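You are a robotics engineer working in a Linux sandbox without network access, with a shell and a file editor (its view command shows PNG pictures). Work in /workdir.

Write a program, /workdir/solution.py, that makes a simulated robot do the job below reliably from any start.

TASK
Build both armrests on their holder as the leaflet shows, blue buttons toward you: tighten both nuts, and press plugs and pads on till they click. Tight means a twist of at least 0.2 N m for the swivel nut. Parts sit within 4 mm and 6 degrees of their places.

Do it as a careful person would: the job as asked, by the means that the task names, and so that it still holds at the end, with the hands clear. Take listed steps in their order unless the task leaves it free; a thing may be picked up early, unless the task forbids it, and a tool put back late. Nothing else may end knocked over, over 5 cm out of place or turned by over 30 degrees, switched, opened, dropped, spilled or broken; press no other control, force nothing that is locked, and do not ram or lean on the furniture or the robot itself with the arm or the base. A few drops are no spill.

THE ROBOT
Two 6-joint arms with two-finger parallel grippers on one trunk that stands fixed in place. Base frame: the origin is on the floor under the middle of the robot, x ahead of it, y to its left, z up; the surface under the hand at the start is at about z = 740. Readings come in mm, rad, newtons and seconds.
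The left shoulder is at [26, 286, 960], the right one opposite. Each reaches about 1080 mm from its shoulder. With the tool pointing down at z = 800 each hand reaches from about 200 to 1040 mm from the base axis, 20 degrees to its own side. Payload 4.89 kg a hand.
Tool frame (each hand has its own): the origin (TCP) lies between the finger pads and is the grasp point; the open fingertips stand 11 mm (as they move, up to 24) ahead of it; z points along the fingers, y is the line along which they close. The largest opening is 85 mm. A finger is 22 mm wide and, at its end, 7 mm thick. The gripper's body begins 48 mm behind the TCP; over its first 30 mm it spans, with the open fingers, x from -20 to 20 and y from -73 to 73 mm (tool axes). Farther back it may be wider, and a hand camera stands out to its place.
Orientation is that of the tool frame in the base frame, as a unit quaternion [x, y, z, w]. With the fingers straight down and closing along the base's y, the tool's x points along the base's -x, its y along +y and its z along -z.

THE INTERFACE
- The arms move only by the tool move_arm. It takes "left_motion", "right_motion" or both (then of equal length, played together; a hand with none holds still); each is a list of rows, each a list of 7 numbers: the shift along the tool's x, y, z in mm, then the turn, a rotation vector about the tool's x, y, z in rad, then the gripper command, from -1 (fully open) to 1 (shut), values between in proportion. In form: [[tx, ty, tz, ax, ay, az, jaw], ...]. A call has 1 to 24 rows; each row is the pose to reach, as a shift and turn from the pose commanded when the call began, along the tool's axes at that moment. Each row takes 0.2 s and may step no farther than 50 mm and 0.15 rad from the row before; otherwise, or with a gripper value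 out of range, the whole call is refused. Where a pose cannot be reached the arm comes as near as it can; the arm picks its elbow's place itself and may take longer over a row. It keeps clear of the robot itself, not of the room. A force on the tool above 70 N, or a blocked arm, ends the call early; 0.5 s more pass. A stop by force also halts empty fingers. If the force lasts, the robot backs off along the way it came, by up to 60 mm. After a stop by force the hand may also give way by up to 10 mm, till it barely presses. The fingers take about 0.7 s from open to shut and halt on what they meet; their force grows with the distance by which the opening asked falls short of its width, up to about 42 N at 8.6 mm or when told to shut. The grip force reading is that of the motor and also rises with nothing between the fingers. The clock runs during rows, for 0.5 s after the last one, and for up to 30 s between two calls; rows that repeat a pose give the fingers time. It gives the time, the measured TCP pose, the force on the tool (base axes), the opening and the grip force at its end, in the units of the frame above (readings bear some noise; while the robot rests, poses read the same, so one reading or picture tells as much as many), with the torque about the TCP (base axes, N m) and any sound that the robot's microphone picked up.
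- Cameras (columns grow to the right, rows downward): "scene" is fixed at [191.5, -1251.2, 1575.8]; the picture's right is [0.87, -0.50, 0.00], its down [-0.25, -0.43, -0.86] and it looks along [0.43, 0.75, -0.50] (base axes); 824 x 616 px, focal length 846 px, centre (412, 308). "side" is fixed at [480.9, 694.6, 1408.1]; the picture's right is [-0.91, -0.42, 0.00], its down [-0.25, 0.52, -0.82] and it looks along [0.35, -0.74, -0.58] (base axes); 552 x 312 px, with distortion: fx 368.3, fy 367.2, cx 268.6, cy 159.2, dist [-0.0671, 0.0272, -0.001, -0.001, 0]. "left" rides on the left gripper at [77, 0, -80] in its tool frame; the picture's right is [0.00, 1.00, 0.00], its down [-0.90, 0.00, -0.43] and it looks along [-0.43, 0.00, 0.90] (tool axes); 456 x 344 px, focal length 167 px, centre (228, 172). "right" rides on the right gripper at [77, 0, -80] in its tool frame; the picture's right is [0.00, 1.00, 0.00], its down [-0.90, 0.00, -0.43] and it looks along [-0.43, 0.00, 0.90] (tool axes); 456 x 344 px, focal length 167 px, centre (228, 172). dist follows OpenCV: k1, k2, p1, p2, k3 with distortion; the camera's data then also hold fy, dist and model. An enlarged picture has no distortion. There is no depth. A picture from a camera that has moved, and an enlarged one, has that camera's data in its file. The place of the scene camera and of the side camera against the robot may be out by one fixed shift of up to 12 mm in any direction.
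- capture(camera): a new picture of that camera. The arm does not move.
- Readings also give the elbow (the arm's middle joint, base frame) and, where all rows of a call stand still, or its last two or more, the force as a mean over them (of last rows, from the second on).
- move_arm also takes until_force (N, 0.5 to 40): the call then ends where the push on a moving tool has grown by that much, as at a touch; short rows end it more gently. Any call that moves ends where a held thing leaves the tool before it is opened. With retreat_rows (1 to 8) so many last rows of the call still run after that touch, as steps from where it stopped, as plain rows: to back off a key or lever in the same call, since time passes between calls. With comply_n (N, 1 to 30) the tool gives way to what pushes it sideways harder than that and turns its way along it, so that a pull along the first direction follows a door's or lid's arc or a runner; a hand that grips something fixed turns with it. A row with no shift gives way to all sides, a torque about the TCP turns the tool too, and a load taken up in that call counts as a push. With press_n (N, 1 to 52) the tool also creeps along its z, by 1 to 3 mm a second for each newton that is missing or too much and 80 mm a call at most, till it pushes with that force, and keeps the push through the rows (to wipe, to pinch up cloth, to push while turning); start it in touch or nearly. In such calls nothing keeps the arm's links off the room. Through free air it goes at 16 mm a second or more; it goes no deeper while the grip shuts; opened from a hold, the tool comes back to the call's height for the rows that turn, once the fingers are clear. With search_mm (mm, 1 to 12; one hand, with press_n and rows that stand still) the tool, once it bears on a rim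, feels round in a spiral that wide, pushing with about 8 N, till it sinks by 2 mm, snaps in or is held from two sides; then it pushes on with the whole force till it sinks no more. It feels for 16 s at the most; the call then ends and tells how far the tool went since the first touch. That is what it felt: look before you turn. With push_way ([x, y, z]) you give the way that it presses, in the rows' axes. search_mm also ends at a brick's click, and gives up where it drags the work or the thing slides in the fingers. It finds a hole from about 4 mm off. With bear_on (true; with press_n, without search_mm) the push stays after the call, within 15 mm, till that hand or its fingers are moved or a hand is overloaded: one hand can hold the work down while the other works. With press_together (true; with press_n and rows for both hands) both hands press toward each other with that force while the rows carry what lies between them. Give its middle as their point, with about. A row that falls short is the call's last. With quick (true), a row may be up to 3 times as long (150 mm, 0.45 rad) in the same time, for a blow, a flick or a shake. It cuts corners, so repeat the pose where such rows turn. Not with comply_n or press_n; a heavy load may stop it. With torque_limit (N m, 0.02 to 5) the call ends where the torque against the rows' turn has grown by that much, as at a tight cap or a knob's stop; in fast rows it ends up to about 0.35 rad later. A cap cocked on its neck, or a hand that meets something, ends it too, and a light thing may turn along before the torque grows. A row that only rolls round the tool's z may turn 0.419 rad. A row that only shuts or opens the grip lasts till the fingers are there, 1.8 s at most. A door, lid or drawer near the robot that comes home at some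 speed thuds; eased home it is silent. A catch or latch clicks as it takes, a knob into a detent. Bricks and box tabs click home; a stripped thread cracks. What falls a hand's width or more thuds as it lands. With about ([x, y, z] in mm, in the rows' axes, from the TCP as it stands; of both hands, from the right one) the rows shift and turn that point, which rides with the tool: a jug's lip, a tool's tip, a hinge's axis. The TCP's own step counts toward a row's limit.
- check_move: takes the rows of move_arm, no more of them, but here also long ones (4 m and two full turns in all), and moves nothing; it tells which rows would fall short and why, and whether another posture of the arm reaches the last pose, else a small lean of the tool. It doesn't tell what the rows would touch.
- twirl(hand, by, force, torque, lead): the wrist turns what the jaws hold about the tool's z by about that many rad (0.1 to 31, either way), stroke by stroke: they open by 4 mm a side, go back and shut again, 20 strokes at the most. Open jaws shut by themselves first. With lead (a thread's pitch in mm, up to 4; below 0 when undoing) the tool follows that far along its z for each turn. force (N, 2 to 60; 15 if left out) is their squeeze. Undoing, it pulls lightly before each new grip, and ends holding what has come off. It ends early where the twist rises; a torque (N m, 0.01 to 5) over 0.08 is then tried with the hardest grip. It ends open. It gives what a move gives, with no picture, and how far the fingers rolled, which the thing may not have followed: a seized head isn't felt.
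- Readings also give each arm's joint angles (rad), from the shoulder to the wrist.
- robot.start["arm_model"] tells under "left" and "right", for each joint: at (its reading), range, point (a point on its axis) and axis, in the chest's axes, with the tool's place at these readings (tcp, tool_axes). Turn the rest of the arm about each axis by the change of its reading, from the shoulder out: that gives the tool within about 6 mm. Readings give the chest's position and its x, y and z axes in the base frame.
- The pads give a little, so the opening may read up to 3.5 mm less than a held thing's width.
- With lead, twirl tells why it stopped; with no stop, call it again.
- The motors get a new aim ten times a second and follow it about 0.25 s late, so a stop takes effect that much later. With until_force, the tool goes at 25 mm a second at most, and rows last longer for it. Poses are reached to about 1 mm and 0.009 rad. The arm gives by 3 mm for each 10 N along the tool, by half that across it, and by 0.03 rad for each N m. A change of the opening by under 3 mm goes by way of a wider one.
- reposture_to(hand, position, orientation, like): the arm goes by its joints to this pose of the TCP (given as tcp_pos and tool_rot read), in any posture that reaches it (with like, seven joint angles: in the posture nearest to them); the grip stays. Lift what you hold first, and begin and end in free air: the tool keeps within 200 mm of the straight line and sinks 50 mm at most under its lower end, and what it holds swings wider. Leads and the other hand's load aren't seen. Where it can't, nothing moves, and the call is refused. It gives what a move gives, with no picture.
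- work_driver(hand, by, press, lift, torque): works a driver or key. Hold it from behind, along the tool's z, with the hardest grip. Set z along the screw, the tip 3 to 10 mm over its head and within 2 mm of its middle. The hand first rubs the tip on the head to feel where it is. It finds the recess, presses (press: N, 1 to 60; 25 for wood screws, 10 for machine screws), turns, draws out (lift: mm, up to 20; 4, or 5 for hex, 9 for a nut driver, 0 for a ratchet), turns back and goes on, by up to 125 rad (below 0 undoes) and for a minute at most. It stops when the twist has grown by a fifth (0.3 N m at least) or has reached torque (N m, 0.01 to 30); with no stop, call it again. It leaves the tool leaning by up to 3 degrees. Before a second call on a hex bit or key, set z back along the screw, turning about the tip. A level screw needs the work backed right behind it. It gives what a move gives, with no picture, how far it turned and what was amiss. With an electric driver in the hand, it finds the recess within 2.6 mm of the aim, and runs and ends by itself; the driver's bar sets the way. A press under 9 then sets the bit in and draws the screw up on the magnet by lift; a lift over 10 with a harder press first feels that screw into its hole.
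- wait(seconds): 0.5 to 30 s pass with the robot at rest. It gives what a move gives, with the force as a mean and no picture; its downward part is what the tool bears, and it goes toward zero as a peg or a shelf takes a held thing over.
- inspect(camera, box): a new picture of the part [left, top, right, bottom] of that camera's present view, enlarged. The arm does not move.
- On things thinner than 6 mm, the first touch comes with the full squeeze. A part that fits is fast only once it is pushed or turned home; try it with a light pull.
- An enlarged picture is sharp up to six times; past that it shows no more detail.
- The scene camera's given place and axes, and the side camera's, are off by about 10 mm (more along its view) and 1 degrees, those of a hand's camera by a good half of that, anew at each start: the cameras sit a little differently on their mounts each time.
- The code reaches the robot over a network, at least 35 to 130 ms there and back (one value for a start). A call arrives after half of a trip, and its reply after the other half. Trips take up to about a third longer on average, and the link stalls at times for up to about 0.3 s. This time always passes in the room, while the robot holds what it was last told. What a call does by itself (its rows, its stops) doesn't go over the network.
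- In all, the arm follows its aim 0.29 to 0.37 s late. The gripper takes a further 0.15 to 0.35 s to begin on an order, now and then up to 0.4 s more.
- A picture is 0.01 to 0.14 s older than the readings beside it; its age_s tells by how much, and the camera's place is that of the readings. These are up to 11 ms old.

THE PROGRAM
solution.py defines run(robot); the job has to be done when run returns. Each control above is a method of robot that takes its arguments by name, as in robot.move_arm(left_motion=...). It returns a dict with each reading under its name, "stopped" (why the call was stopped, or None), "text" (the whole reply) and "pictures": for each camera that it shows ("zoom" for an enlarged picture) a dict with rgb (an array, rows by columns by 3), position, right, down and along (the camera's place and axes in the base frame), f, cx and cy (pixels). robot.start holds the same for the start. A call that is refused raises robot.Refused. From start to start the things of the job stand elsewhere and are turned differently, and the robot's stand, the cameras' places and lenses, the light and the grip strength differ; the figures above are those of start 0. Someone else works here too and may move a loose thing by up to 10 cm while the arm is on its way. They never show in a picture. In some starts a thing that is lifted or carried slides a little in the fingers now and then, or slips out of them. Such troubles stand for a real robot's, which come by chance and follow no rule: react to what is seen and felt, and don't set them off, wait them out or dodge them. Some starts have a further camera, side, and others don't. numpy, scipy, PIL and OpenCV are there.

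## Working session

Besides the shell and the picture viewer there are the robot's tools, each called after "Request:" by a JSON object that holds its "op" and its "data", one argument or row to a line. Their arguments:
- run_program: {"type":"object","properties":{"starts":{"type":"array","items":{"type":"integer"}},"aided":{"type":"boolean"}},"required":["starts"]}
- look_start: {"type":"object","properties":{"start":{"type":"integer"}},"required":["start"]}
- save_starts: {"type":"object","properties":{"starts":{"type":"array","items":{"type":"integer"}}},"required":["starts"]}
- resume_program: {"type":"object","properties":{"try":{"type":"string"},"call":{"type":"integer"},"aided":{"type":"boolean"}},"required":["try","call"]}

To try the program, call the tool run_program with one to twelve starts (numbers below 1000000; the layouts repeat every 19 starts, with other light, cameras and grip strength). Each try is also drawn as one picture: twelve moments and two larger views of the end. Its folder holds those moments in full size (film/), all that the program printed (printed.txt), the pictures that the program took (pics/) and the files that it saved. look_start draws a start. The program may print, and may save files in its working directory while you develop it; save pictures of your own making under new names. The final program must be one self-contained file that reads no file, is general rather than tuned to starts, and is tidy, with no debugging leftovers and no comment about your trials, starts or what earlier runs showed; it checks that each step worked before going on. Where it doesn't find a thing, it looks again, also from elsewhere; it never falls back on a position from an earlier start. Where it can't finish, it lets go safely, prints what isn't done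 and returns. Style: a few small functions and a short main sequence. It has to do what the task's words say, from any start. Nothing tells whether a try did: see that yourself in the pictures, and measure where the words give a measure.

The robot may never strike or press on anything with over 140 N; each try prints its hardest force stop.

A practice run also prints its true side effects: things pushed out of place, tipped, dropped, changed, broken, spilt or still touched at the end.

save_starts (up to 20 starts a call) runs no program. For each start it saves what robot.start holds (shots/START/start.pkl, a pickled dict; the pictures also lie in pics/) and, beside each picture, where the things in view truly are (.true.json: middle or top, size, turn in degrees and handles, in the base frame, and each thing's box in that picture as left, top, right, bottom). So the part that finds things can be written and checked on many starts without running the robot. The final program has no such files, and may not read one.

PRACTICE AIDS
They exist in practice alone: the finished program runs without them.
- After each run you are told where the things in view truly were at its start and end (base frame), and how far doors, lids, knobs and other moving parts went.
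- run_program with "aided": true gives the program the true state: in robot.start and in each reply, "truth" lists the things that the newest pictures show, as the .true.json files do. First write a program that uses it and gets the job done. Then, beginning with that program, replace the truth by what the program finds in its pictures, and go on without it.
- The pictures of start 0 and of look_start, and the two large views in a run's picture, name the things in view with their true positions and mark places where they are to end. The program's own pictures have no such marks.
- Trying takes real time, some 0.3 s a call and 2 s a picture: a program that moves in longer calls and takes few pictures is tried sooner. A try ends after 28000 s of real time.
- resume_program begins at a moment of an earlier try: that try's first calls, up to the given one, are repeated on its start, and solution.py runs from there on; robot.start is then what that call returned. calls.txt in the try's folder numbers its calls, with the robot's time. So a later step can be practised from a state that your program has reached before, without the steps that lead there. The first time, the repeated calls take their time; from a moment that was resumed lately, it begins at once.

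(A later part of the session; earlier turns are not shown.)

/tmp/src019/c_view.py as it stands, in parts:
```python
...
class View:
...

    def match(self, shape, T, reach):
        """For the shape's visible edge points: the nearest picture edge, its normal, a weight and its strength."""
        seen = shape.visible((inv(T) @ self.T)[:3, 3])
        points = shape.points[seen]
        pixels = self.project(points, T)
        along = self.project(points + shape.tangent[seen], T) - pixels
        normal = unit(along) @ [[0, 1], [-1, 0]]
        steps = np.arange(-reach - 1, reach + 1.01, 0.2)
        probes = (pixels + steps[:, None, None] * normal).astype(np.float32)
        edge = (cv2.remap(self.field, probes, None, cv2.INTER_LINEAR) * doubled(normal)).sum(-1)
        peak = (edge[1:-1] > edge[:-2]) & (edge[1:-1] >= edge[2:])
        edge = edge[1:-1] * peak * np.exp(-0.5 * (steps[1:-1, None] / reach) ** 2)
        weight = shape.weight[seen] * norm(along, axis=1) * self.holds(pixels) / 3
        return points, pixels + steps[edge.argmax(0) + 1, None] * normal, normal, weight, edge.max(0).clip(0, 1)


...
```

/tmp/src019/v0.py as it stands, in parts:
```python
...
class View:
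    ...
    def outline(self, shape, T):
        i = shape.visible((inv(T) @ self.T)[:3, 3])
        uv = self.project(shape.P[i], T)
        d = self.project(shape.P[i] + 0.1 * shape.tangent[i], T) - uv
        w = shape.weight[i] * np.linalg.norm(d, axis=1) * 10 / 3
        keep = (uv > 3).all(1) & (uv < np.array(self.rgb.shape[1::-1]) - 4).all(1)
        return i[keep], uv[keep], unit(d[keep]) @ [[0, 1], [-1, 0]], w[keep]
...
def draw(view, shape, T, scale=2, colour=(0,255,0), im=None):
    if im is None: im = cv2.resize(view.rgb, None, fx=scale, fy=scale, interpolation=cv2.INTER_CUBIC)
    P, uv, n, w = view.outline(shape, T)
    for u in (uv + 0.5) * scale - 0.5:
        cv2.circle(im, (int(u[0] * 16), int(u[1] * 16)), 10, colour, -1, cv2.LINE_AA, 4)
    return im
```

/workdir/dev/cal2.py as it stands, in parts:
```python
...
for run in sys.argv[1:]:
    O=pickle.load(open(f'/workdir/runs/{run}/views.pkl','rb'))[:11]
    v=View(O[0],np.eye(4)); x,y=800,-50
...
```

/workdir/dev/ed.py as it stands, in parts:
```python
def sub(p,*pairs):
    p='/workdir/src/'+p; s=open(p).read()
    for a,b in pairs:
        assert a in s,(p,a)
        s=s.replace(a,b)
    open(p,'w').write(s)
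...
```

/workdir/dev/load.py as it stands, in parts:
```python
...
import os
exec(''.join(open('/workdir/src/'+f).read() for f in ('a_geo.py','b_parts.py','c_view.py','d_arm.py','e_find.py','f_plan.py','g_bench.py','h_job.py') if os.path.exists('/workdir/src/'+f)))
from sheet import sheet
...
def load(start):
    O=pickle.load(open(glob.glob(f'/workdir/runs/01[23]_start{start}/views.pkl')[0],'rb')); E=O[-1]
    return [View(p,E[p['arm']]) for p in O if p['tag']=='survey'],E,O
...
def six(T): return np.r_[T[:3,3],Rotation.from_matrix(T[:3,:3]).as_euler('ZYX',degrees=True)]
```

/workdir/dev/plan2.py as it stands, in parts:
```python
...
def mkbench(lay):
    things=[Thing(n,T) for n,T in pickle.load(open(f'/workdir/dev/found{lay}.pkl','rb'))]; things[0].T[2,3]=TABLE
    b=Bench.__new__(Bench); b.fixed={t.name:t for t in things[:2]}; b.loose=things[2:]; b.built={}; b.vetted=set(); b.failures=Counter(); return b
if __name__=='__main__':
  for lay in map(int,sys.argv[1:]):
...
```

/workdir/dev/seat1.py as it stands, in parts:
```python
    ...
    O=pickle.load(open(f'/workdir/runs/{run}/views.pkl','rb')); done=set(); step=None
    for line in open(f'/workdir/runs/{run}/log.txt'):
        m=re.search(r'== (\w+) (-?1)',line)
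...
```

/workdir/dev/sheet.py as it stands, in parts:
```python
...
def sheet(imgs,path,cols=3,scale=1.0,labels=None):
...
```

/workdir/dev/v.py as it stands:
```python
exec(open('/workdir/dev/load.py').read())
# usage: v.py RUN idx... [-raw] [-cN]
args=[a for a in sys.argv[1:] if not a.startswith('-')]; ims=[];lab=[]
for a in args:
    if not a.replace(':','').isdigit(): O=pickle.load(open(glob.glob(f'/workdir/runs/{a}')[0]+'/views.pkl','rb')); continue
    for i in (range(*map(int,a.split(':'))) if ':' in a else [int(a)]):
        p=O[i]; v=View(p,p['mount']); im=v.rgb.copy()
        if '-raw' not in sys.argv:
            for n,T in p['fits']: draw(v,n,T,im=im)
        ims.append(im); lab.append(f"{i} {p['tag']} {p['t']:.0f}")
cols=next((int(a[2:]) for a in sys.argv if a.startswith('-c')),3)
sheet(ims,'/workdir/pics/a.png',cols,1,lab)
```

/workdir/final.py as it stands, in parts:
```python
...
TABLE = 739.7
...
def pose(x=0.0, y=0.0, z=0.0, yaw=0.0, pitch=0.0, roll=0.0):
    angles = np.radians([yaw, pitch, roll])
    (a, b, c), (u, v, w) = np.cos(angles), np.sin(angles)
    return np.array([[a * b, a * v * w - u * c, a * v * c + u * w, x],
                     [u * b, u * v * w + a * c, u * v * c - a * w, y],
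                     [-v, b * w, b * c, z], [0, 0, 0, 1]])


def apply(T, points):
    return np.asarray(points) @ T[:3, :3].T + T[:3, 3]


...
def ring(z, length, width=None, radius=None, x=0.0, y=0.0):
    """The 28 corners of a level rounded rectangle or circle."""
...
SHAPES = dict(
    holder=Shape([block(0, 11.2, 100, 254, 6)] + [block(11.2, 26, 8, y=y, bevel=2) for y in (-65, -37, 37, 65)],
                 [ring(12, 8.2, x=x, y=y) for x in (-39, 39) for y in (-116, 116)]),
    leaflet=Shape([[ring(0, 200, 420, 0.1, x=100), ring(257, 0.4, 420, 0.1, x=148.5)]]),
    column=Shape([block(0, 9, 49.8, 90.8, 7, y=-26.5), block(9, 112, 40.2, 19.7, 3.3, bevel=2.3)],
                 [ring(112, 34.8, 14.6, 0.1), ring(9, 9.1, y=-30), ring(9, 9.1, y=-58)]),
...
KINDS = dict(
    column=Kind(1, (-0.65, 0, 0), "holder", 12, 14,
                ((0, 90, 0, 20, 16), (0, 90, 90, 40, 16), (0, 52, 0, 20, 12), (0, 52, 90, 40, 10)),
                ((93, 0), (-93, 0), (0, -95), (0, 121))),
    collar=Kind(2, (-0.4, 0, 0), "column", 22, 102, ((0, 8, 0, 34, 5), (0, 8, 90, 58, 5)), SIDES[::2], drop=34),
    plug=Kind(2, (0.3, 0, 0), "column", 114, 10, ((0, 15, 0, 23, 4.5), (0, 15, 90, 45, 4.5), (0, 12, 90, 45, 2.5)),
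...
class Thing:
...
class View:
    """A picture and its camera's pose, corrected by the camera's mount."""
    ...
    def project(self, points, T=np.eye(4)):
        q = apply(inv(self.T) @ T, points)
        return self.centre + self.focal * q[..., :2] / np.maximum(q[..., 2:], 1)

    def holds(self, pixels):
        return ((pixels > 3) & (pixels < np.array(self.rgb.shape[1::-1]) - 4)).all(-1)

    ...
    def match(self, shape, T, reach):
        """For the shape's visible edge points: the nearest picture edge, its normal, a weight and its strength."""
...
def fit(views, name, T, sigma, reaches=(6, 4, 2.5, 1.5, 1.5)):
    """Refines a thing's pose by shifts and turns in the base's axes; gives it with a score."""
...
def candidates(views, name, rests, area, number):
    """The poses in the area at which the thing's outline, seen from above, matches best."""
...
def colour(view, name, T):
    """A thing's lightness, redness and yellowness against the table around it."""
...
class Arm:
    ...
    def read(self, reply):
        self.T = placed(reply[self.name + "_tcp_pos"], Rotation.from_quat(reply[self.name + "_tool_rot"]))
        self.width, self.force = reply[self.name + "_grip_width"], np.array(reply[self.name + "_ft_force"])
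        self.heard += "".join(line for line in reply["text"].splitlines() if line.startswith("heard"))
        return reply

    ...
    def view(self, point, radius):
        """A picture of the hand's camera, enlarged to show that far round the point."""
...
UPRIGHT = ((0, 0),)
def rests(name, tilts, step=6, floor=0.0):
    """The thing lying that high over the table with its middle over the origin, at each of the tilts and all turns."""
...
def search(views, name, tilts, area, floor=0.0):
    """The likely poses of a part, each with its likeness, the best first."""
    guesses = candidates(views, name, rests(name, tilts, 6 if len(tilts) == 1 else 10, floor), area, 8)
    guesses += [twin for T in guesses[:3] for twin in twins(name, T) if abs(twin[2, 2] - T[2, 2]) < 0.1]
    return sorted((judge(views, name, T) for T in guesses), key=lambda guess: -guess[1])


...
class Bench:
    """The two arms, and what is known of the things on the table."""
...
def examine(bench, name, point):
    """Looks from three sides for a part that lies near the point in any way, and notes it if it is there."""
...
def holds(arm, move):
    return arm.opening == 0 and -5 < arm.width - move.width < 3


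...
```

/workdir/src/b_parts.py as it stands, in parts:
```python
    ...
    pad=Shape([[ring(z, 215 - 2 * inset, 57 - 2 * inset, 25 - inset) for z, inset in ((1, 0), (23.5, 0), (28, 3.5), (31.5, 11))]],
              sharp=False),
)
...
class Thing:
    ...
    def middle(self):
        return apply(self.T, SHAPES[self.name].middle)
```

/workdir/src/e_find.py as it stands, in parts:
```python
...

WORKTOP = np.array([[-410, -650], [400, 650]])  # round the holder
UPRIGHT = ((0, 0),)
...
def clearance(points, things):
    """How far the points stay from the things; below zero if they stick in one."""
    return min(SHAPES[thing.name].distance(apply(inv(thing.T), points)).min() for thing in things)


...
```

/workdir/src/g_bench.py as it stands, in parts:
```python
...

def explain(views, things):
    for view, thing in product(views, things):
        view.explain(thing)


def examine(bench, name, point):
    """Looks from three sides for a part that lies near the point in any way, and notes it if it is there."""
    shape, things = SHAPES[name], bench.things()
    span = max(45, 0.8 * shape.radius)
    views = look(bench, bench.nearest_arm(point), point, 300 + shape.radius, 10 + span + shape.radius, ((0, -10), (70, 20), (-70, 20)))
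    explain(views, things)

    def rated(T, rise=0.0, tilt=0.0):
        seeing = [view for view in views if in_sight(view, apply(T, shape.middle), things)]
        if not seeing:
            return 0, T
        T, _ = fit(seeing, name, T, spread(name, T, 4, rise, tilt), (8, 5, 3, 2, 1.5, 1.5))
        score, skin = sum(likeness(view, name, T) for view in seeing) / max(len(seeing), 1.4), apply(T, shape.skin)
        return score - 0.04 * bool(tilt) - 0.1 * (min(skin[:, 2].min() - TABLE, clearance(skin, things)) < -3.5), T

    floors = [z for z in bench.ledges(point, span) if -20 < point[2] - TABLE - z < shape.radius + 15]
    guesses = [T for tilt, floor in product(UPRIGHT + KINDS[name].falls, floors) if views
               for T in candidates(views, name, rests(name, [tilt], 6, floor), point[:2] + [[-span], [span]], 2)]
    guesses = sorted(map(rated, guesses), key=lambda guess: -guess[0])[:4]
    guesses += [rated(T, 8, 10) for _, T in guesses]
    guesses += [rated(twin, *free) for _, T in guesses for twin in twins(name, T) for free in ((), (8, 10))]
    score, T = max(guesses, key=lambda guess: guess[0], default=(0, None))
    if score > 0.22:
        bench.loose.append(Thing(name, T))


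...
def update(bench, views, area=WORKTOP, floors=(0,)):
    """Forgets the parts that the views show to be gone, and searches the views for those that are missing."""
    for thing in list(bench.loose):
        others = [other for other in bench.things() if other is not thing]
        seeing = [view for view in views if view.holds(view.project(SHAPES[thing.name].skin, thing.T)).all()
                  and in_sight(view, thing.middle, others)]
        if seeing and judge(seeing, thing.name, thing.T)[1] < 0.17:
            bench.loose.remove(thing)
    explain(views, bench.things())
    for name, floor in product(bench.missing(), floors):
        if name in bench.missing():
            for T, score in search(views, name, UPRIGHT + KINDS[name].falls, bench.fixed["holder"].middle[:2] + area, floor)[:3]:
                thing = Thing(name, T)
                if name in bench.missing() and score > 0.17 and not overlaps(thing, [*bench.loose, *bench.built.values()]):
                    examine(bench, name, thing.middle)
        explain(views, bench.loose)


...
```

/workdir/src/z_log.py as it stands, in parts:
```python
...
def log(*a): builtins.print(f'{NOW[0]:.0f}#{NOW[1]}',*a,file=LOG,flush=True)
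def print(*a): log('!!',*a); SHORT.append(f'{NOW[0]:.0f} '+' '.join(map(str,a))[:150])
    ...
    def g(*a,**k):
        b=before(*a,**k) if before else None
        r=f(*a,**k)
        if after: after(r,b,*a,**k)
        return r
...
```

View /workdir/pics/a.png

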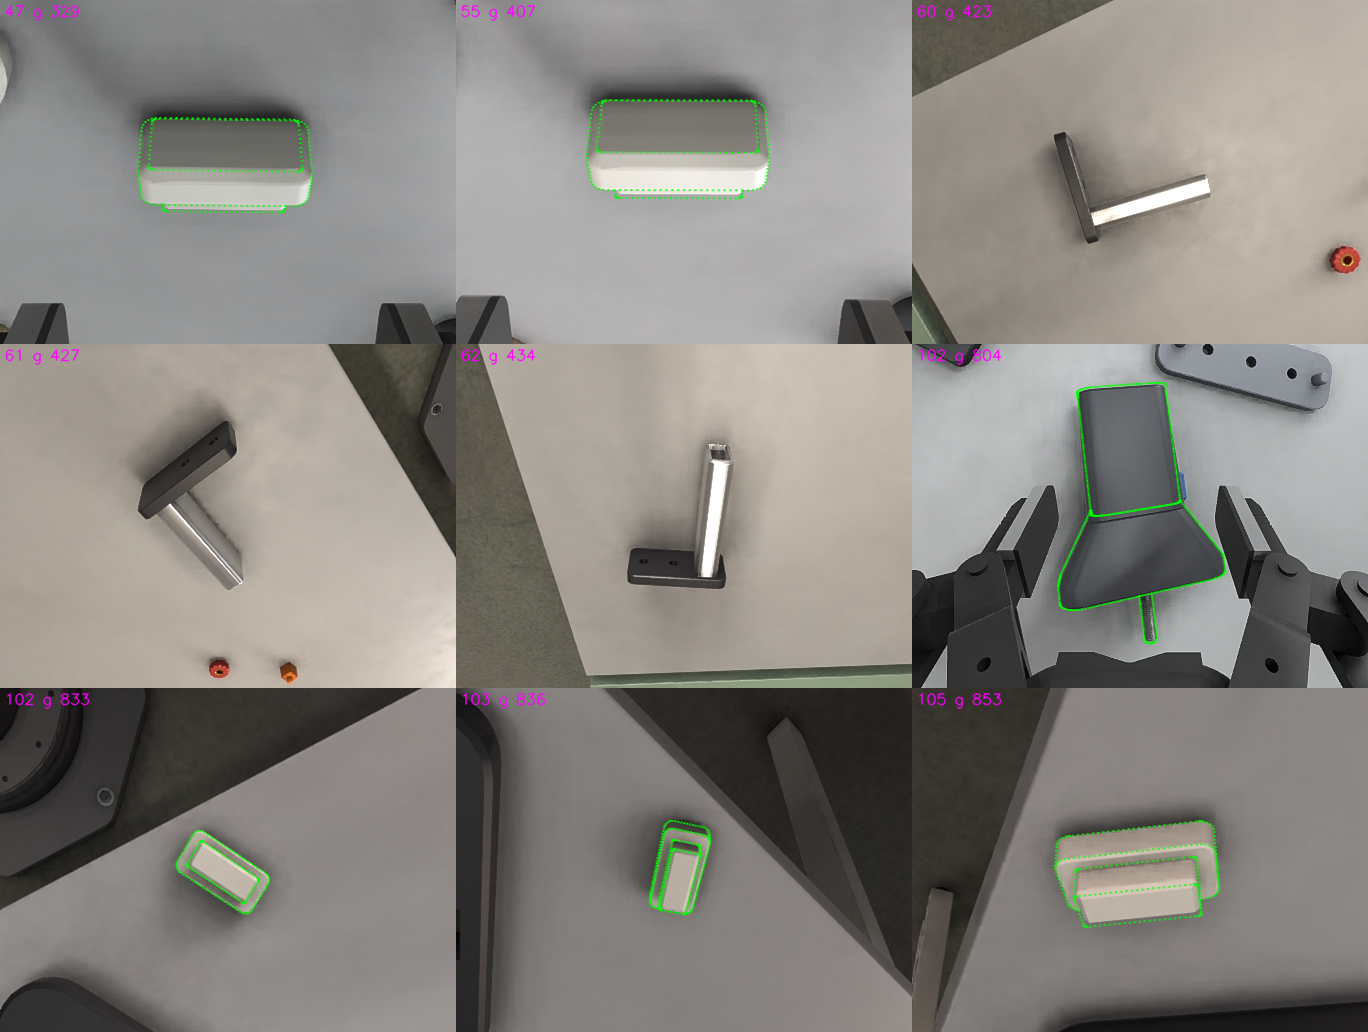

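```bash
cd /workdir && for s in 13 1 3; do echo "-- $s"; grep -n -E "update|examine" runs/020_start$s/log.txt | tail -9 | cut -c1-150; done; echo; sed -n '/drop plate/,$p' runs/020_start17/log.txt | grep -v search | cut -c1-230 | head -22; echo;  sed -n '/drop pad/,/drop col/p' runs/020_start18/log.txt | grep -v search| cut -c1-230 | head -22
```

```text
-- 13
75:748#310   examine 104 plug [554. 189. 750.] [(array([554.3, 189.3, 739.7,  87. ,   0. ,   0. ]), array([554., 189., 750.]))] cpu 182 [([554.0, 189.
76:748#310 update 100 4 () missing [] cpu 183
84:793#329 update 108 4 () missing ['sleeve'] cpu 187
86:841#361 update 112 15 () missing ['sleeve'] cpu 196
88:894#393 update 127 15 () missing ['sleeve'] cpu 204
90:973#433   examine 157 sleeve [ 389. -290.  821.] [] cpu 219 [([989.0, 349.0, 821.0], [46.0, 104.0, 162.0]), ([203.0, -229.0, 21.0], [46.0, 104.0, 1
91:973#433 update 142 15 () missing ['sleeve'] cpu 220
94:995#441 update 160 4 ([0, 12],) missing ['sleeve'] cpu 228
99:1023#450 update 164 4 ([0, 12],) missing ['sleeve', 'disc'] cpu 241
-- 1
70:676#268   examine 87 plate [830. 272. 749.] [(array([830.4, 268.2, 757.9,  -7.1,   0. , 157. ]), array([830., 265., 749.]))] cpu 186 [([830.0, 265.
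76:724#288   examine 92 plate [796. 295. 814.] [(array([821.3, 303.7, 759.3,  32.8,   0. , 177.9]), array([822., 303., 750.]))] cpu 194 [([822.0, 304.
83:775#308   examine 97 plate [521. 346. 799.] [(array([ 509. ,  339. ,  740.3, -151.7,   -0. ,    1.4]), array([509., 339., 750.]))] cpu 203 [([509.0
92:813#325 update 101 4 () missing ['sleeve'] cpu 208
94:865#358 update 105 15 () missing ['sleeve'] cpu 216
96:918#390 update 120 15 () missing ['sleeve'] cpu 223
98:972#422 update 135 15 () missing ['sleeve'] cpu 234
103:1001#431 update 150 4 ([0, 12],) missing ['sleeve', 'collar'] cpu 246
108:1033#440 update 154 4 ([0, 12],) missing ['sleeve', 'collar'] cpu 259
-- 3
82:846#353 update 98 15 () missing ['collar'] cpu 206
84:912#391   examine 137 collar [850. 625. 757.] [] cpu 219 [([712.0, 34.0, 748.0], [34.0, 58.0, 16.0]), ([282.0, -528.0, 8.0], [34.0, 58.0, 16.0])]
85:912#391 update 122 15 () missing ['collar'] cpu 219
87:991#431   examine 155 collar [ 534. -659.  768.] [] cpu 236 [([712.0, 34.0, 748.0], [34.0, 58.0, 16.0]), ([282.0, -528.0, 8.0], [34.0, 58.0, 16.0])
88:1006#438   examine 158 collar [ 471. -659.  768.] [] cpu 238 [([712.0, 34.0, 748.0], [34.0, 58.0, 16.0]), ([282.0, -528.0, 8.0], [34.0, 58.0, 16.0]
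89:1022#445   examine 161 collar [ 520. -658.  768.] [] cpu 241 [([712.0, 34.0, 748.0], [34.0, 58.0, 16.0]), ([282.0, -528.0, 8.0], [34.0, 58.0, 16.0]
90:1022#445 update 140 15 () missing ['collar'] cpu 242
95:1041#453 update 164 4 ([0, 12],) missing ['collar', 'spacer'] cpu 250
100:1069#462 update 168 4 ([0, 12],) missing ['collar', 'spacer'] cpu 259

255#103 ==== drop plate
269#106   close 39 [ 0.5 -0.5  0.   0.3] 0.45
277#109   took w 47.9 43.1
284#111 drop at [ 794.8 -387.3  893.6  179.9   -0.   -50.1]
285#112     right [ 794.7 -405.1  908.6] w 73.7  ['heard: thud'] 
297#121 update 40 4 () missing ['plate'] cpu 80
367#159   examine 59 plate [348. 400. 763.] [] cpu 96 [([868.0, 245.0, 749.0], [48.0, 150.0, 19.0]), ([783.0, -362.0, 764.0], [48.0, 150.0, 19.0])]
388#166   examine 62 plate [348. 185. 763.] [(array([333.8, 241.8, 763.6, -90.2,  -0.1, -96.6]), array([343., 242., 763.]))] cpu 104 [([868.0, 245.0, 749.0], [48.0, 150.0, 19.0]), ([783.0, -362.0, 764.0], [48.0, 150.0, 19.0])]
388#166 update 44 15 () missing [] cpu 106
388#166 restage plate arm1 cost 50 w10 L57/40 from [333.8 241.8 763.6 -90.2  -0.1 -96.6] to [495.5 270.9 739.7 -60.    0.    0. ]
407#169   close 65 [ 2.2  0.2 -1.5 -0. ] 0.19
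418#174 !! the plate is not in the fingers
447#189   examine 70 plate [348. 321. 763.] [] cpu 122 [([868.0, 245.0, 749.0], [48.0, 150.0, 19.0]), ([783.0, -362.0, 764.0], [48.0, 150.0, 19.0])]
447#189 update 66 4 () missing ['plate'] cpu 122
524#228   examine 88 plate [348. 404. 763.] [] cpu 140 [([868.0, 245.0, 749.0], [48.0, 150.0, 19.0]), ([783.0, -362.0, 764.0], [48.0, 150.0, 19.0])]
545#235   examine 91 plate [347. 228. 763.] [(array([332.4, 274. , 763.4, -90.2,   0. , -90. ]), array([342., 274., 763.]))] cpu 148 [([868.0, 245.0, 749.0], [48.0, 150.0, 19.0]), ([783.0, -362.0, 764.0], [48.0, 150.0, 19.0])]
545#235 update 73 15 () missing [] cpu 149
545#235 restage plate arm-1 cost 52 w10 L60/30 from [332.4 274.  763.4 -90.2   0.  -90. ] to [495.5 270.9 739.7 -60.    0.    0. ]
568#239   close 94 [-2.2  0.  -1.1 -0. ] 0.15
578#244 !! the plate is not in the fingers
620#263   examine 99 plate [348. 223. 763.] [] cpu 165 [([868.0, 245.0, 749.0], [48.0, 150.0, 19.0]), ([783.0, -362.0, 764.0], [48.0, 150.0, 19.0])]
646#271   examine 102 plate [347. -69. 763.] [(array([ 337.6,  -37.6,  775.9,  -89.9,    0.1, -100.8]), array([347., -38., 774.]))] cpu 174 [([868.0, 245.0, 749.0], [48.0, 150.0, 19.0]), ([783.0, -362.0, 764.0], [48.0, 150.0, 19.0

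106#58 ==== drop pad
146#62   close 26 [-0.1 -0.   0.  -0.2] 0.72
154#65   took w 58.0 33.8
161#67 drop at [613.9  37.3 887.6  30.   -0.  -58.5]
162#68     right [603.6  54.6 900.1] w 82.9  ['heard: thud'] 
204#87   examine 31 pad [534. 169. 755.] [(array([534.6, 169.7, 744.3,  17.2,   0.4,   1.9]), array([535., 169., 761.]))] cpu 59 []
241#94   examine 34 plug [613. 251. 750.] [(array([613.9, 250.6, 739.7, 105.8,   0. ,   0. ]), array([614., 251., 750.]))] cpu 84 [([614.0, 250.0, 750.0], [23.0, 45.0, 21.0])]
241#94 update 27 4 () missing [] cpu 84
241#94 restage pad arm-1 cost 5 w58 L2/0 from [534.6 169.7 744.3  17.2   0.4   1.9] to [478.1 128.6 739.7  30.    0.    0. ]
261#98   close 37 [-2.3  0.1 -0.  -0.2] 0.6
269#101   took w 58.4 33.3
272#103   held 38 [-2.5  0.   6.5  0.8  2.1  0.8]
275#105     lower 3.8 [0.9 0.2] F [-0.7  0.9 -2.1] stop
298#116   examine 39 pad [478. 129. 756.] [(array([478.9, 129.1, 744.5,  30.7,   0.3,  -0.4]), array([479., 129., 761.]))] cpu 94 []
298#116 restage pad arm-1 cost 5 w58 L1/0 from [478.9 129.1 744.5  30.7   0.3  -0.4] to [478.1 128.6 739.7  30.    0.    0. ]
313#120   close 42 [-2.5  0.  -0.  -0.1] 0.63
321#123   took w 58.0 33.5
322#125   held 43 [-2.5  0.   0.2 -0.1 -0.3 -0. ]
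326#127     lower 5.3 [0.6 0.1] F [ 0.4 -0.2 -0.4] stop
328#129   held 44 [-0.4  0.   0.1 -0.  -0.  -0. ]
332#131     lower 0.4 [-0.7 -0.6] F [-0.8 -0.2 -0.9] stop
338#135 !! something lies under the pad
```

```bash
cd /workdir && export OMP_NUM_THREADS=1 OPENBLAS_NUM_THREADS=1 && python dev/v.py 020_start18 31:34 39:42 020_start17 40 62 63 -c3;  sed -n '/drop plate/,$p' runs/020_start17/log.txt | grep search | cut -c1-230 | head -3; tail -12 runs/020_start13/log.txt | cut -c1-220
```

```text
297#121     search plate (0,) [([858.0, -697.0, 763.0], np.float64(0.11)), ([662.0, -697.0, 763.0], np.float64(0.1)), ([858.0, -688.0, 763.0], np.float64(0.1))]
347#152     search plate (0,) [([348.0, 400.0, 763.0], np.float64(0.21)), ([348.0, 185.0, 763.0], np.float64(0.19)), ([592.0, 586.0, 763.0], np.float64(0.19))]
430#182     search plate (0,) [([348.0, 321.0, 763.0], np.float64(0.18)), ([357.0, 321.0, 763.0], np.float64(0.16)), ([706.0, 94.0, 763.0], np.float64(0.04))]
973#433   examine 157 sleeve [ 389. -290.  821.] [] cpu 219 [([989.0, 349.0, 821.0], [46.0, 104.0, 162.0]), ([203.0, -229.0, 21.0], [46.0, 104.0, 162.0])]
973#433 update 142 15 () missing ['sleeve'] cpu 220
995#441     search sleeve (0,) [([826.0, -238.0, 821.0], np.float64(0.03)), ([666.0, -142.0, 821.0], np.float64(0.03)), ([661.0, -210.0, 821.0], np.float64(0.01))]
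995#441     search sleeve (12,) [([659.0, -190.0, 833.0], np.float64(0.05)), ([660.0, -190.0, 833.0], np.float64(0.05)), ([684.0, -148.0, 776.0], np.float64(0.04))]
995#441 update 160 4 ([0, 12],) missing ['sleeve'] cpu 228
1023#450     search sleeve (0,) [([830.0, 214.0, 821.0], np.float64(0.06)), ([845.0, 165.0, 821.0], np.float64(0.04)), ([881.0, 210.0, 821.0], np.float64(0.04))]
1023#450     search sleeve (12,) [([830.0, 215.0, 833.0], np.float64(0.09)), ([875.0, 209.0, 833.0], np.float64(0.06)), ([875.0, 209.0, 833.0], np.float64(0.06))]
1023#450     search disc (0,) [([817.0, 117.0, 760.0], np.float64(0.04)), ([823.0, 136.0, 760.0], np.float64(0.04)), ([794.0, 141.0, 760.0], np.float64(0.03))]
1023#450     search disc (12,) [([821.0, 139.0, 772.0], np.float64(0.04)), ([793.0, 112.0, 772.0], np.float64(0.04)), ([843.0, 25.0, 772.0], np.float64(0.04))]
1023#450 update 164 4 ([0, 12],) missing ['sleeve', 'disc'] cpu 241
1023#450 !! sleeve FAIL ['sleeve', 'disc'] 276
1023#450 end cpu 241
```

View /workdir/pics/a.png

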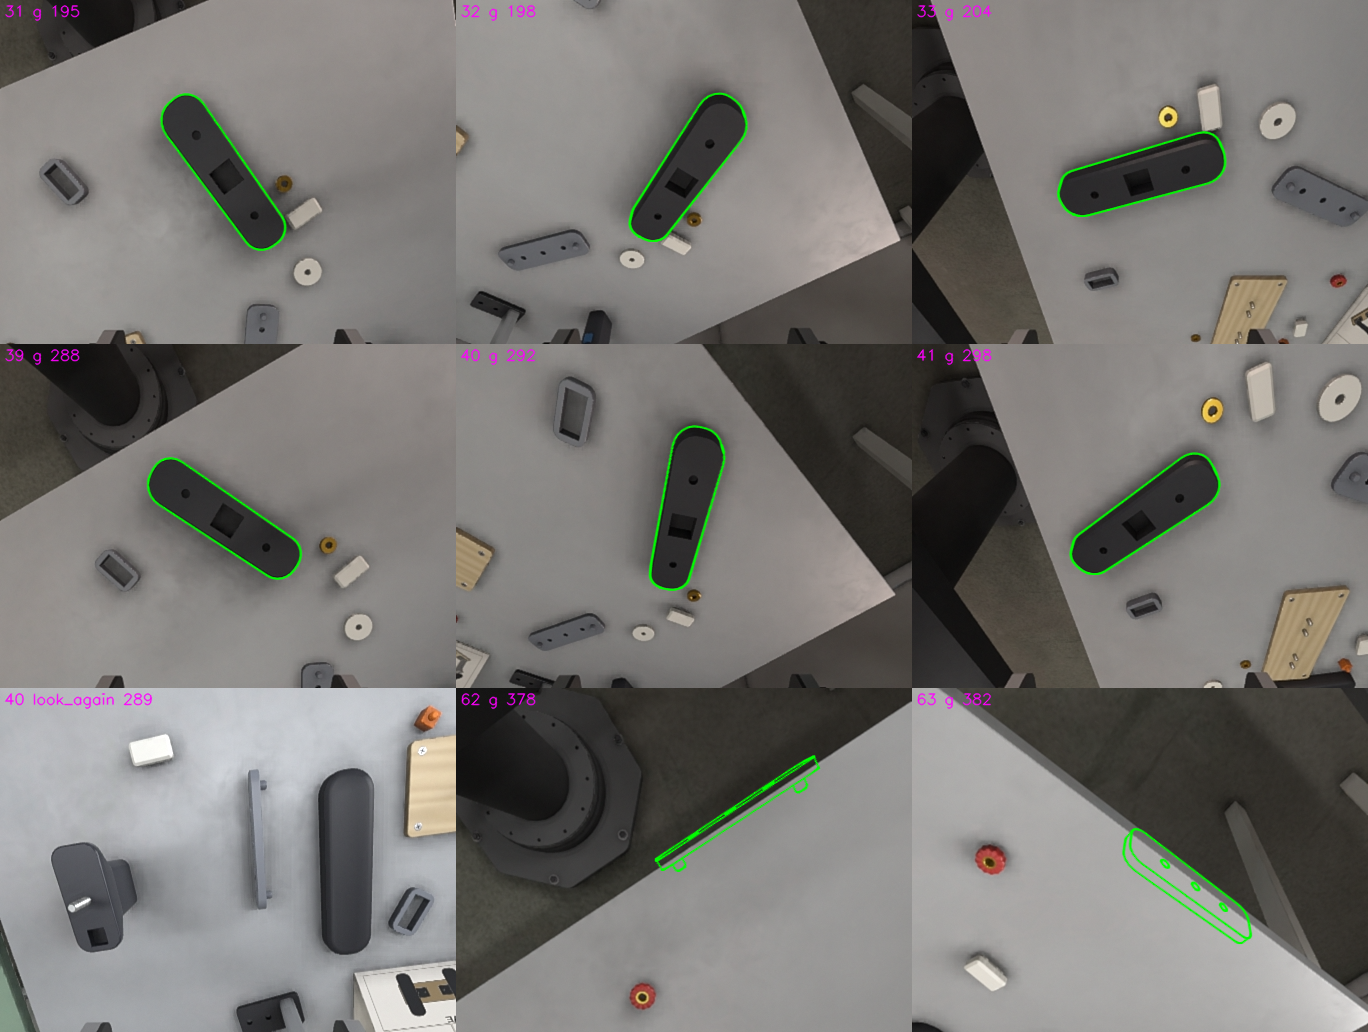

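```bash
cd /workdir && export OMP_NUM_THREADS=1 OPENBLAS_NUM_THREADS=1 && cat > dev/table1.py <<'E'
exec(open('/workdir/dev/load.py').read())
ims=[];lab=[]
for s in (13,17,18,9,5,1):
    O=pickle.load(open(f'/workdir/runs/020_start{s}/views.pkl','rb'))
    L=[l for l in open(f'/workdir/runs/020_start{s}/log.txt') if ' cal ' in l][-1]
    h=np.array(L.split('[')[1].split(']')[0].split(),float); H=pose(*h)
    vs=[View(p,p['mount']) for p in O if p['tag']=='take_stock' or p['tag']=='g' and 40<p['t']<110][:40]
    cell=3; X,Y=np.meshgrid(np.arange(520,-520,-cell),np.arange(800,-800,-cell),indexing='ij')
    G=apply(H,np.dstack([X,Y,0*X])); tot=np.zeros((*X.shape,3)); cnt=np.zeros(X.shape)+1e-3
    for v in vs:
        px=v.project(G).astype(np.float32); ins=v.holds(px); tot+=cv2.remap(v.rgb,px,None,cv2.INTER_LINEAR)*ins[...,None]; cnt+=ins
    im=(tot/cnt[...,None]).astype(np.uint8); g=im.mean(2)
    d=np.abs(np.diff(np.median(g[:,60:-60],1))); i=len(d)-60+d[-60:].argmax()
    e=np.abs(np.diff(np.median(g[130:300],0))); 
    print(s,h,len(vs),'near',X[i,0],'left',Y[0,e[15:70].argmax()+15],'right',Y[0,len(e)-70+e[-70:-15].argmax()])
    ims.append(im); lab.append(str(s))
sheet(ims,'/workdir/pics/a.png',3,1,lab)
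E
python dev/table1.py
```

```text
13 [799.9 -10.  739.7  -0.1] 34 near -407 left 650 right -649
17 [749.7 -60.  739.7  -0.2] 18 near -407 left 650 right -649
18 [ 749.8 -159.6  739.7    0.2] 19 near -407 left 653 right -667
9 [ 749.9 -110.5  739.7   -0. ] 19 near -407 left 650 right -667
5 [799.7 -59.8 739.7  -0.2] 19 near -407 left 650 right -649
1 [799.9 -10.6 739.7  -0.1] 19 near -407 left 653 right -646
```

View /workdir/pics/a.png

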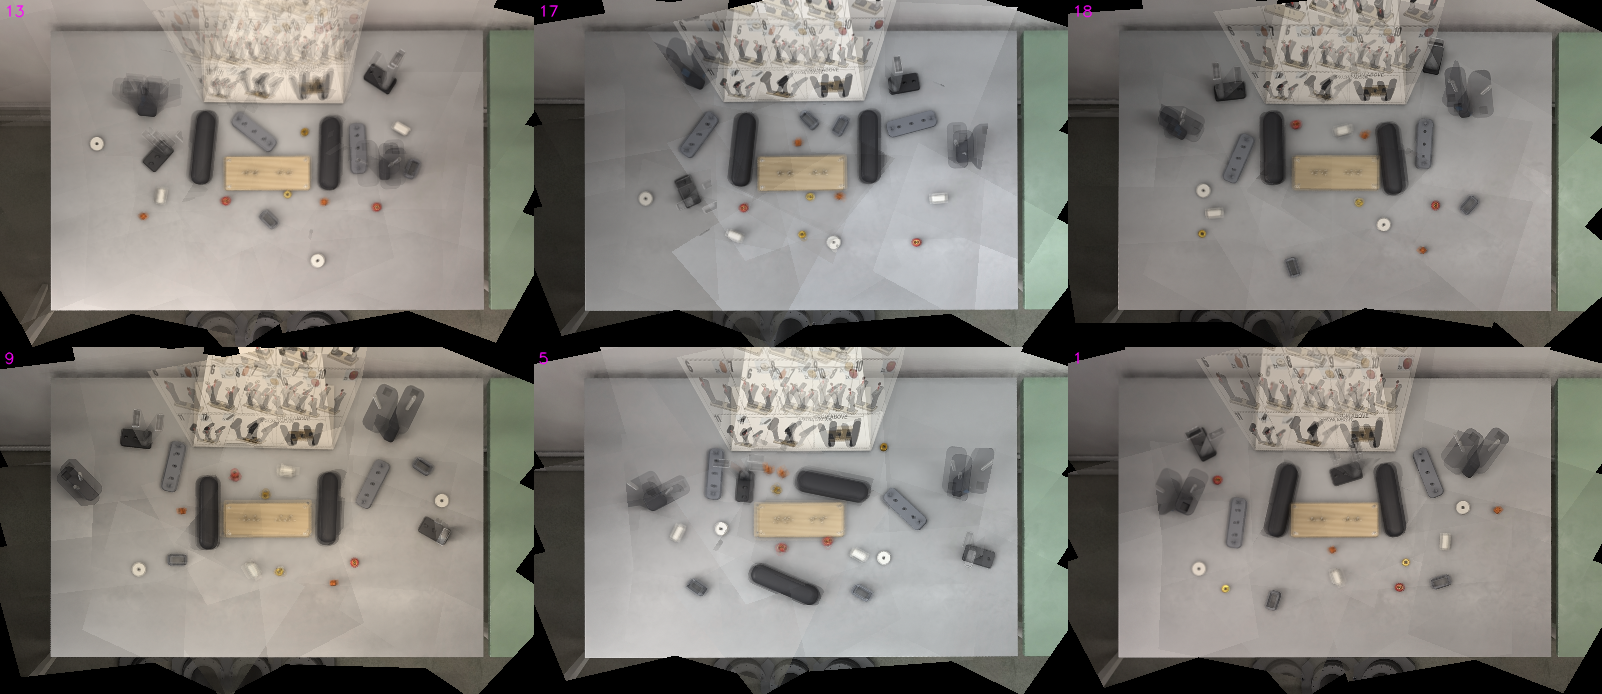

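```bash
cd /workdir && export OMP_NUM_THREADS=1 OPENBLAS_NUM_THREADS=1 && cat > dev/ex1.py <<'E'
exec(open('/workdir/dev/load.py').read())
import re,warnings; warnings.simplefilter('ignore')
_O={}
def views_of(run,idx):
    if run not in _O: _O.clear(); _O[run]=pickle.load(open(f'/workdir/runs/{run}/views.pkl','rb'))
    return [View(p,p['mount']) for p in (_O[run][i] for i in idx)]
def bench_of(run,name):
    lay=int(run.split('start')[1])%19
    things=[Thing(n,T) for n,T in pickle.load(open(f'/workdir/dev/found{lay}.pkl','rb'))]
    L=[l for l in open(f'/workdir/runs/{run}/log.txt') if ' cal ' in l][-1]
    things[0].T=pose(*np.array(L.split('[')[1].split(']')[0].split(),float))
    b=Bench.__new__(Bench); b.fixed={t.name:t for t in things[:2]}; b.loose=[]; b.built={}; b.vetted=set(); b.failures=Counter(); b.arms={1:0,-1:0}
    return b
def replay(run,i,name,point):
    global look
    look=lambda *a,**k: views_of(run,range(i,i+3))
    b=bench_of(run,name); examine(b,name,np.array(point,float)); return b.loose
if __name__=='__main__':
    _l=likeness
    for run,i,name,point in (('020_start9',60,'column',(475,-527,763)),('020_start18',31,'pad',(534,169,755)),('020_start18',39,'pad',(478,129,756))):
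        rec=[]
        def likeness(view,name,T):
            r=_l(view,name,T); _,_,_,l,s=view.match(SHAPES[name],T,1.5); rec.append((T,r,l@s/l.sum(),l@s,colour(view,name,T))); return r
        print(run,[six(t.T) for t in replay(run,i,name,point)])
        R=[rec[k:k+3] for k in range(0,len(rec),3)]; R.sort(key=lambda g:-sum(x[2] for x in g)); seen=[]
        for g in R:
            if any(norm(g[0][0]-T)<1 for T in seen): continue
            seen.append(g[0][0])
            if len(seen)<7: print('  ',six(g[0][0]),[round(float(x[1]),2) for x in g],[round(float(x[2]),2) for x in g],round(sum(x[3] for x in g)),[x[4].round(2).tolist() for x in g][0])
E
python dev/ex1.py
```

```text
020_start9 []
   [ 489.6 -584.8  764.5  -85.1   88.  -165.6] [0.06, 0.23, 0.07] [0.23, 0.23, 0.29] 192 [-0.05, 0.01, 0.0]
   [ 489.5 -585.1  765.5  -99.5   87.   180. ] [0.05, 0.23, 0.06] [0.23, 0.23, 0.28] 188 [-0.05, 0.01, 0.0]
   [ 509.6 -501.1  765.5  174.8  -87.   180. ] [0.0, 0.08, 0.0] [0.26, 0.09, 0.32] 167 [0.45, -0.05, -0.05]
   [ 470.6 -596.1  758.7   -7.4    1.6  -98.5] [0.21, 0.12, 0.06] [0.23, 0.12, 0.16] 126 [-0.32, 0.01, 0.01]
   [ 481.9 -476.   767.2  174.3   -3.3 -101.5] [0.03, 0.03, 0.02] [0.21, 0.21, 0.06] 111 [0.01, 0.01, 0.01]
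   [ 483.7 -475.1  758.7  172.6    1.6  -98.5] [0.03, 0.03, 0.03] [0.19, 0.16, 0.09] 94 [0.02, 0.01, 0.01]
020_start18 [array([534.6, 169.7, 744.3,  17.2,   0.4,   1.9])]
   [534.6 169.7 744.3  17.2   0.4   1.9] [0.6, 0.61, 0.62] [0.6, 0.61, 0.62] 245 [-0.8, -0.0, -0.03]
   [534.9 169.4 768.5  17.3   0.4 179.5] [0.6, 0.43, 0.56] [0.6, 0.43, 0.56] 273 [-0.8, -0.0, -0.03]
   [534.8 169.6 771.2  17.5   0.  180. ] [0.57, 0.42, 0.49] [0.57, 0.42, 0.49] 254 [-0.8, -0.0, -0.03]
   [535.  169.2 739.7  16.2   0.    0. ] [0.55, 0.45, 0.38] [0.55, 0.45, 0.38] 184 [-0.8, -0.0, -0.03]
   [ 535.6  159.   768.7 -162.6   -0.1   87.7] [0.06, 0.25, 0.51] [0.06, 0.25, 0.51] 124 [-0.8, -0.0, -0.03]
   [533.9 169.3 781.7  17.8   0.  180. ] [0.39, 0.27, 0.11] [0.39, 0.27, 0.11] 131 [-0.8, -0.0, -0.03]
020_start18 [array([478.9, 129.1, 744.5,  30.6,   0.3,  -0.5])]
   [478.9 129.1 744.5  30.6   0.3  -0.5] [0.63, 0.57, 0.63] [0.63, 0.57, 0.63] 243 [-0.8, -0.0, -0.03]
   [479.  129.3 768.9  30.7   0.4 179.8] [0.63, 0.52, 0.51] [0.63, 0.52, 0.51] 284 [-0.8, -0.0, -0.03]
   [478.7 129.3 771.2  30.8   0.  180. ] [0.62, 0.49, 0.48] [0.62, 0.49, 0.48] 273 [-0.8, -0.0, -0.03]
   [478.6 129.3 739.7  30.5   0.    0. ] [0.6, 0.52, 0.33] [0.6, 0.52, 0.33] 191 [-0.8, -0.0, -0.03]
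   [481.3 132.4 729.2  30.2   0.   -0. ] [0.42, 0.45, 0.06] [0.42, 0.45, 0.06] 118 [-0.8, -0.0, -0.03]
   [478.9 128.8 781.7  31.1   0.  180. ] [0.4, 0.41, 0.09] [0.4, 0.41, 0.09] 153 [-0.8, -0.0, -0.03]
```

```bash
cd /workdir && export OMP_NUM_THREADS=1 OPENBLAS_NUM_THREADS=1 && cat > /tmp/c.py <<'E'
__name__='x'
exec(open('/workdir/dev/ex1.py').read())
run='020_start9'; vs=views_of(run,range(60,63)); name='column'; point=np.array([475,-527,763.]); span=60
ims=[]
for tilt in KINDS[name].falls:
    for T in candidates(vs,name,rests(name,[tilt],6),point[:2]+[[-span],[span]],3):
        T2,s=fit(vs,name,T,(4,4,0,4,0,0),(8,5,3,2,1.5,1.5))
        print(tilt,apply(T,SHAPES[name].middle),T[:3,2].round(2),T[:3,1].round(2),round(s,2),[round(likeness(v,name,T2),2) for v in vs])
sv=views_of(run,range(56,60))
T,s=search(sv,name,UPRIGHT+KINDS[name].falls,point[:2]+[[-200],[200]])[0]; print(T.round(2),s)
T2,s=fit(vs,name,T,(4,4,0,4,0,0),(8,5,3,2,1.5,1.5));print(s,[round(likeness(v,name,T2),2) for v in vs])
sheet([draw(v,name,T2) for v in vs],'/workdir/pics/a.png',3,1,['']*3)
E
python /tmp/c.py
```

```text
(93, 0) [ 443.  -531.   762.6] [-1.   0.  -0.1] [-0. -1.  0.] 0.14 [np.float64(0.02), np.float64(0.08), np.float64(0.09)]
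(93, 0) [ 526.9 -535.7  762.6] [ 0.1  1.  -0.1] [-1.   0.1  0. ] 0.25 [np.float64(0.06), np.float64(0.23), np.float64(0.06)]
(93, 0) [ 471.  -577.7  762.6] [ 1.  -0.1 -0.1] [0.1 1.  0. ] 0.09 [np.float64(0.01), np.float64(0.02), np.float64(0.02)]
(-93, 0) [ 452.3 -521.7  762.6] [-1.   0.1 -0.1] [0.1 1.  0. ] 0.22 [np.float64(0.0), np.float64(0.07), np.float64(0.0)]
(-93, 0) [ 526.9 -526.4  762.6] [-0.1 -1.  -0.1] [-1.   0.1  0. ] 0.13 [np.float64(0.02), np.float64(0.02), np.float64(0.03)]
(-93, 0) [ 471.  -587.   762.6] [ 0.9 -0.5 -0.1] [-0.5 -0.9  0. ] 0.04 [np.float64(0.01), np.float64(0.0), np.float64(0.03)]
(0, -95) [ 475.6 -582.3  780.8] [-1.   0.1 -0.1] [ 0.1 -0.  -1. ] 0.1 [np.float64(0.01), np.float64(0.02), np.float64(0.02)]
(0, -95) [ 475.6 -540.4  780.8] [ 0.1  1.  -0.1] [-0.  -0.1 -1. ] 0.13 [np.float64(0.1), np.float64(0.08), np.float64(0.06)]
(0, -95) [ 429.  -582.3  780.8] [ 1.  -0.  -0.1] [-0.1  0.  -1. ] 0.07 [np.float64(0.01), np.float64(0.01), np.float64(0.01)]
(0, 121) [ 512.9 -545.   754.4] [-0.2 -0.8 -0.5] [-0.1 -0.5  0.9] 0.14 [np.float64(0.04), np.float64(0.01), np.float64(0.04)]
(0, 121) [ 415.  -587.   754.4] [-0.9  0.  -0.5] [-0.5  0.   0.9] 0.08 [np.float64(0.06), np.float64(0.06), np.float64(0.03)]
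(0, 121) [ 471.  -535.7  754.4] [ 0.  -0.9 -0.5] [ 0.  -0.5  0.9] 0.12 [np.float64(0.02), np.float64(0.02), np.float64(0.07)]
[[   0.     1.     0.1  494.5]
 [   0.1   -0.1    1.  -585.7]
 [   1.     0.    -0.1  765.5]
 [   0.     0.     0.     1. ]] 0.45822261877221593
0.4785257869013103 [np.float64(0.39), np.float64(0.52), np.float64(0.49)]
```

```bash
cd /workdir && export OMP_NUM_THREADS=1 OPENBLAS_NUM_THREADS=1 && python - <<'E'
exec(open('dev/ed.py').read())
sub('c_view.py',('''    def match(self, shape, T, reach):''','''    def crop(self, T, area):
        """Wipes out the edges beyond an area of the table, which is given in the frame T."""
        pixels = np.indices(self.unknown.shape)[::-1].transpose(1, 2, 0)
        rays = np.dstack([(pixels - self.centre) / self.focal, np.ones(self.unknown.shape)]) @ self.T[:3, :3].T
        points = apply(inv(T), self.T[:3, 3] + rays * (TABLE - self.T[2, 3]) / rays[..., 2:].clip(None, -0.01))[..., :2]
        self.unknown *= ((points > area[0]) & (points < area[1])).all(-1)
        self.field *= self.unknown[..., None]

    def match(self, shape, T, reach):'''))
sub('e_find.py',("WORKTOP = np.array([[-410, -650], [400, 650]])","WORKTOP = np.array([[-403, -643], [400, 643]])"))
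sub('b_parts.py',("""              sharp=False),""","""              [ring(0.9, 10.5, x=-60), ring(0.9, 10.5, x=60), ring(0.9, 30, 30, 0.1)], sharp=False),"""))
sub('g_bench.py',('''def explain(views, things):
    for view, thing in product(views, things):
        view.explain(thing)
''','''def explain(views, things):
    for view, thing in product(views, things):
        view.explain(thing)


def explain_all(bench, views):
    """Leaves only those edges in the views that lie on the table and belong to nothing known."""
    explain(views, bench.things())
    for view in views:
        view.crop(bench.fixed["holder"].T, WORKTOP)
'''),
("def examine(bench, name, point):","def examine(bench, name, point, hints=()):"),
("""(-70, 20)))
    explain(views, things)
""","""(-70, 20)))
    explain_all(bench, views)
"""),
("""        score, skin = sum(likeness(view, name, T) for view in seeing) / max(len(seeing), 1.4), apply(T, shape.skin)
        return score - 0.04 * bool(tilt) - 0.1 * (min(skin[:, 2].min() - TABLE, clearance(skin, things)) < -3.5), T
""","""        score, outline = sum(likeness(view, name, T) for view in seeing) / max(len(seeing), 1.4), apply(T, shape.points[::3])
        supported = -3.5 < min(outline[:, 2].min() - TABLE, clearance(outline, things)) < 3
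        return score - 0.04 * bool(tilt) - 0.1 * (not supported), T
"""),
("""    guesses = [T for tilt, floor in product(UPRIGHT + KINDS[name].falls, floors) if views
               for T in candidates(views, name, rests(name, [tilt], 6, floor), point[:2] + [[-span], [span]], 2)]
    guesses = sorted(map(rated, guesses), key=lambda guess: -guess[0])[:4]
""","""    guesses = [T for tilt, floor, some in product(UPRIGHT + KINDS[name].falls, floors, (views, views[:1])) if views
               for T in candidates(some, name, rests(name, [tilt], 6, floor), point[:2] + [[-span], [span]], 1 + len(some) // 2)]
    guesses = sorted(map(rated, [*guesses, *hints]), key=lambda guess: -guess[0])[:4]
"""),
("""            bench.loose.remove(thing)
    explain(views, bench.things())
""","""            bench.loose.remove(thing)
            examine(bench, thing.name, thing.middle, [thing.T])
    explain_all(bench, views)
"""),
("examine(bench, name, thing.middle)\n        explain","examine(bench, name, thing.middle, [T])\n        explain"))
E
python dev/ex1.py; cat > /tmp/c.py <<'E'
__name__='x'
exec(open('/workdir/dev/ex1.py').read())
run='020_start17'; name='plate'; b=bench_of(run,name)
things=[Thing(n,T) for n,T in pickle.load(open(f'/workdir/dev/found17.pkl','rb'))]
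b.loose=[t for t in things[2:] if not (t.name=='plate' and t.middle[1]<0)]
for idx in (range(40,44),range(44,59)):
    sv=views_of(run,idx); explain_all(b,sv)
    for T,s in search(sv,name,UPRIGHT+KINDS[name].falls,b.fixed['holder'].middle[:2]+WORKTOP)[:4]: print(apply(T,SHAPES[name].middle),T[:3,2],round(s,2))
E
python /tmp/c.py
```

```text
020_start9 []
   [ 503.8 -552.9  765.5   -7.    87.   180. ] [0.0, 0.12, 0.0] [0.26, 0.15, 0.34] 190 [0.45, -0.05, -0.05]
   [ 489.6 -584.8  764.5  -85.1   88.  -165.6] [0.06, 0.23, 0.07] [0.23, 0.23, 0.29] 192 [-0.05, 0.01, 0.0]
   [ 489.5 -585.1  765.5  -99.5   87.   180. ] [0.05, 0.23, 0.06] [0.23, 0.23, 0.28] 188 [-0.05, 0.01, 0.0]
   [ 509.6 -501.1  765.5  174.8  -87.   180. ] [0.0, 0.08, 0.0] [0.26, 0.09, 0.32] 167 [0.45, -0.05, -0.05]
   [ 470.6 -596.1  758.3   -7.    -2.   -98.4] [0.22, 0.13, 0.06] [0.24, 0.13, 0.15] 123 [-0.32, 0.01, 0.01]
   [ 482.  -475.5  765.5  174.4   -3.4 -102.9] [0.03, 0.04, 0.02] [0.18, 0.22, 0.07] 112 [0.01, 0.01, 0.01]
020_start18 [array([534.6, 169.4, 771.2,  17.4,   0. , 180. ])]
   [534.6 169.7 744.3  17.2   0.4   1.9] [0.6, 0.61, 0.62] [0.6, 0.61, 0.62] 245 [-0.8, -0.0, -0.03]
   [ 534.7  169.4  769.4   17.3    0.4 -180. ] [0.64, 0.54, 0.6] [0.64, 0.54, 0.6] 479 [-0.8, -0.0, -0.03]
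   [534.6 169.4 771.2  17.4   0.  180. ] [0.64, 0.55, 0.57] [0.64, 0.55, 0.57] 474 [-0.8, -0.0, -0.03]
   [535.  169.2 739.7  16.2   0.    0. ] [0.55, 0.45, 0.38] [0.55, 0.45, 0.38] 183 [-0.8, -0.0, -0.03]
   [534.9 169.5 781.7  17.7   0.  180. ] [0.51, 0.2, 0.12] [0.51, 0.2, 0.12] 218 [-0.8, -0.0, -0.03]
   [ 536.   158.7  768.2 -162.7    0.    90. ] [0.07, 0.2, 0.49] [0.07, 0.2, 0.49] 126 [-0.8, -0.0, -0.03]
020_start18 [array([478.7, 129.3, 771.2,  30.8,   0. , 180. ])]
   [ 478.8  129.2  770.2   30.8    0.4 -179.9] [0.67, 0.6, 0.58] [0.67, 0.6, 0.58] 499 [-0.8, -0.0, -0.03]
   [478.7 129.3 771.2  30.8   0.  180. ] [0.67, 0.59, 0.58] [0.67, 0.59, 0.58] 496 [-0.8, -0.0, -0.03]
   [478.9 129.1 744.5  30.7   0.3  -0.5] [0.63, 0.57, 0.63] [0.63, 0.57, 0.63] 243 [-0.8, -0.0, -0.03]
   [478.6 129.3 739.7  30.5   0.    0. ] [0.6, 0.52, 0.33] [0.6, 0.52, 0.33] 191 [-0.8, -0.0, -0.03]
   [478.9 128.8 781.7  31.1   0.  180. ] [0.52, 0.35, 0.07] [0.52, 0.35, 0.07] 248 [-0.8, -0.0, -0.03]
   [481.3 132.4 729.2  30.2   0.   -0. ] [0.42, 0.45, 0.06] [0.42, 0.45, 0.06] 118 [-0.8, -0.0, -0.03]
[ 781.2 -366.1  749.3] [-0.  -0.4 -0.9] 0.08
[ 847.9 -293.8  763.4] [0. 1. 0.] 0.07
[ 848.3 -303.   763.4] [-0. -1. -0.] 0.07
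[ 811.5 -293.5  763.4] [0. 1. 0.] 0.06
[ 782.1 -371.5  749.3] [ 0.  -0.4 -0.9] 0.08
[ 839.5 -293.7  763.4] [0. 1. 0.] 0.07
[805.9 146.2 763.4] [-0.1 -1.   0. ] 0.07
[ 839.7 -302.8  763.4] [-0. -1. -0.] 0.07
```

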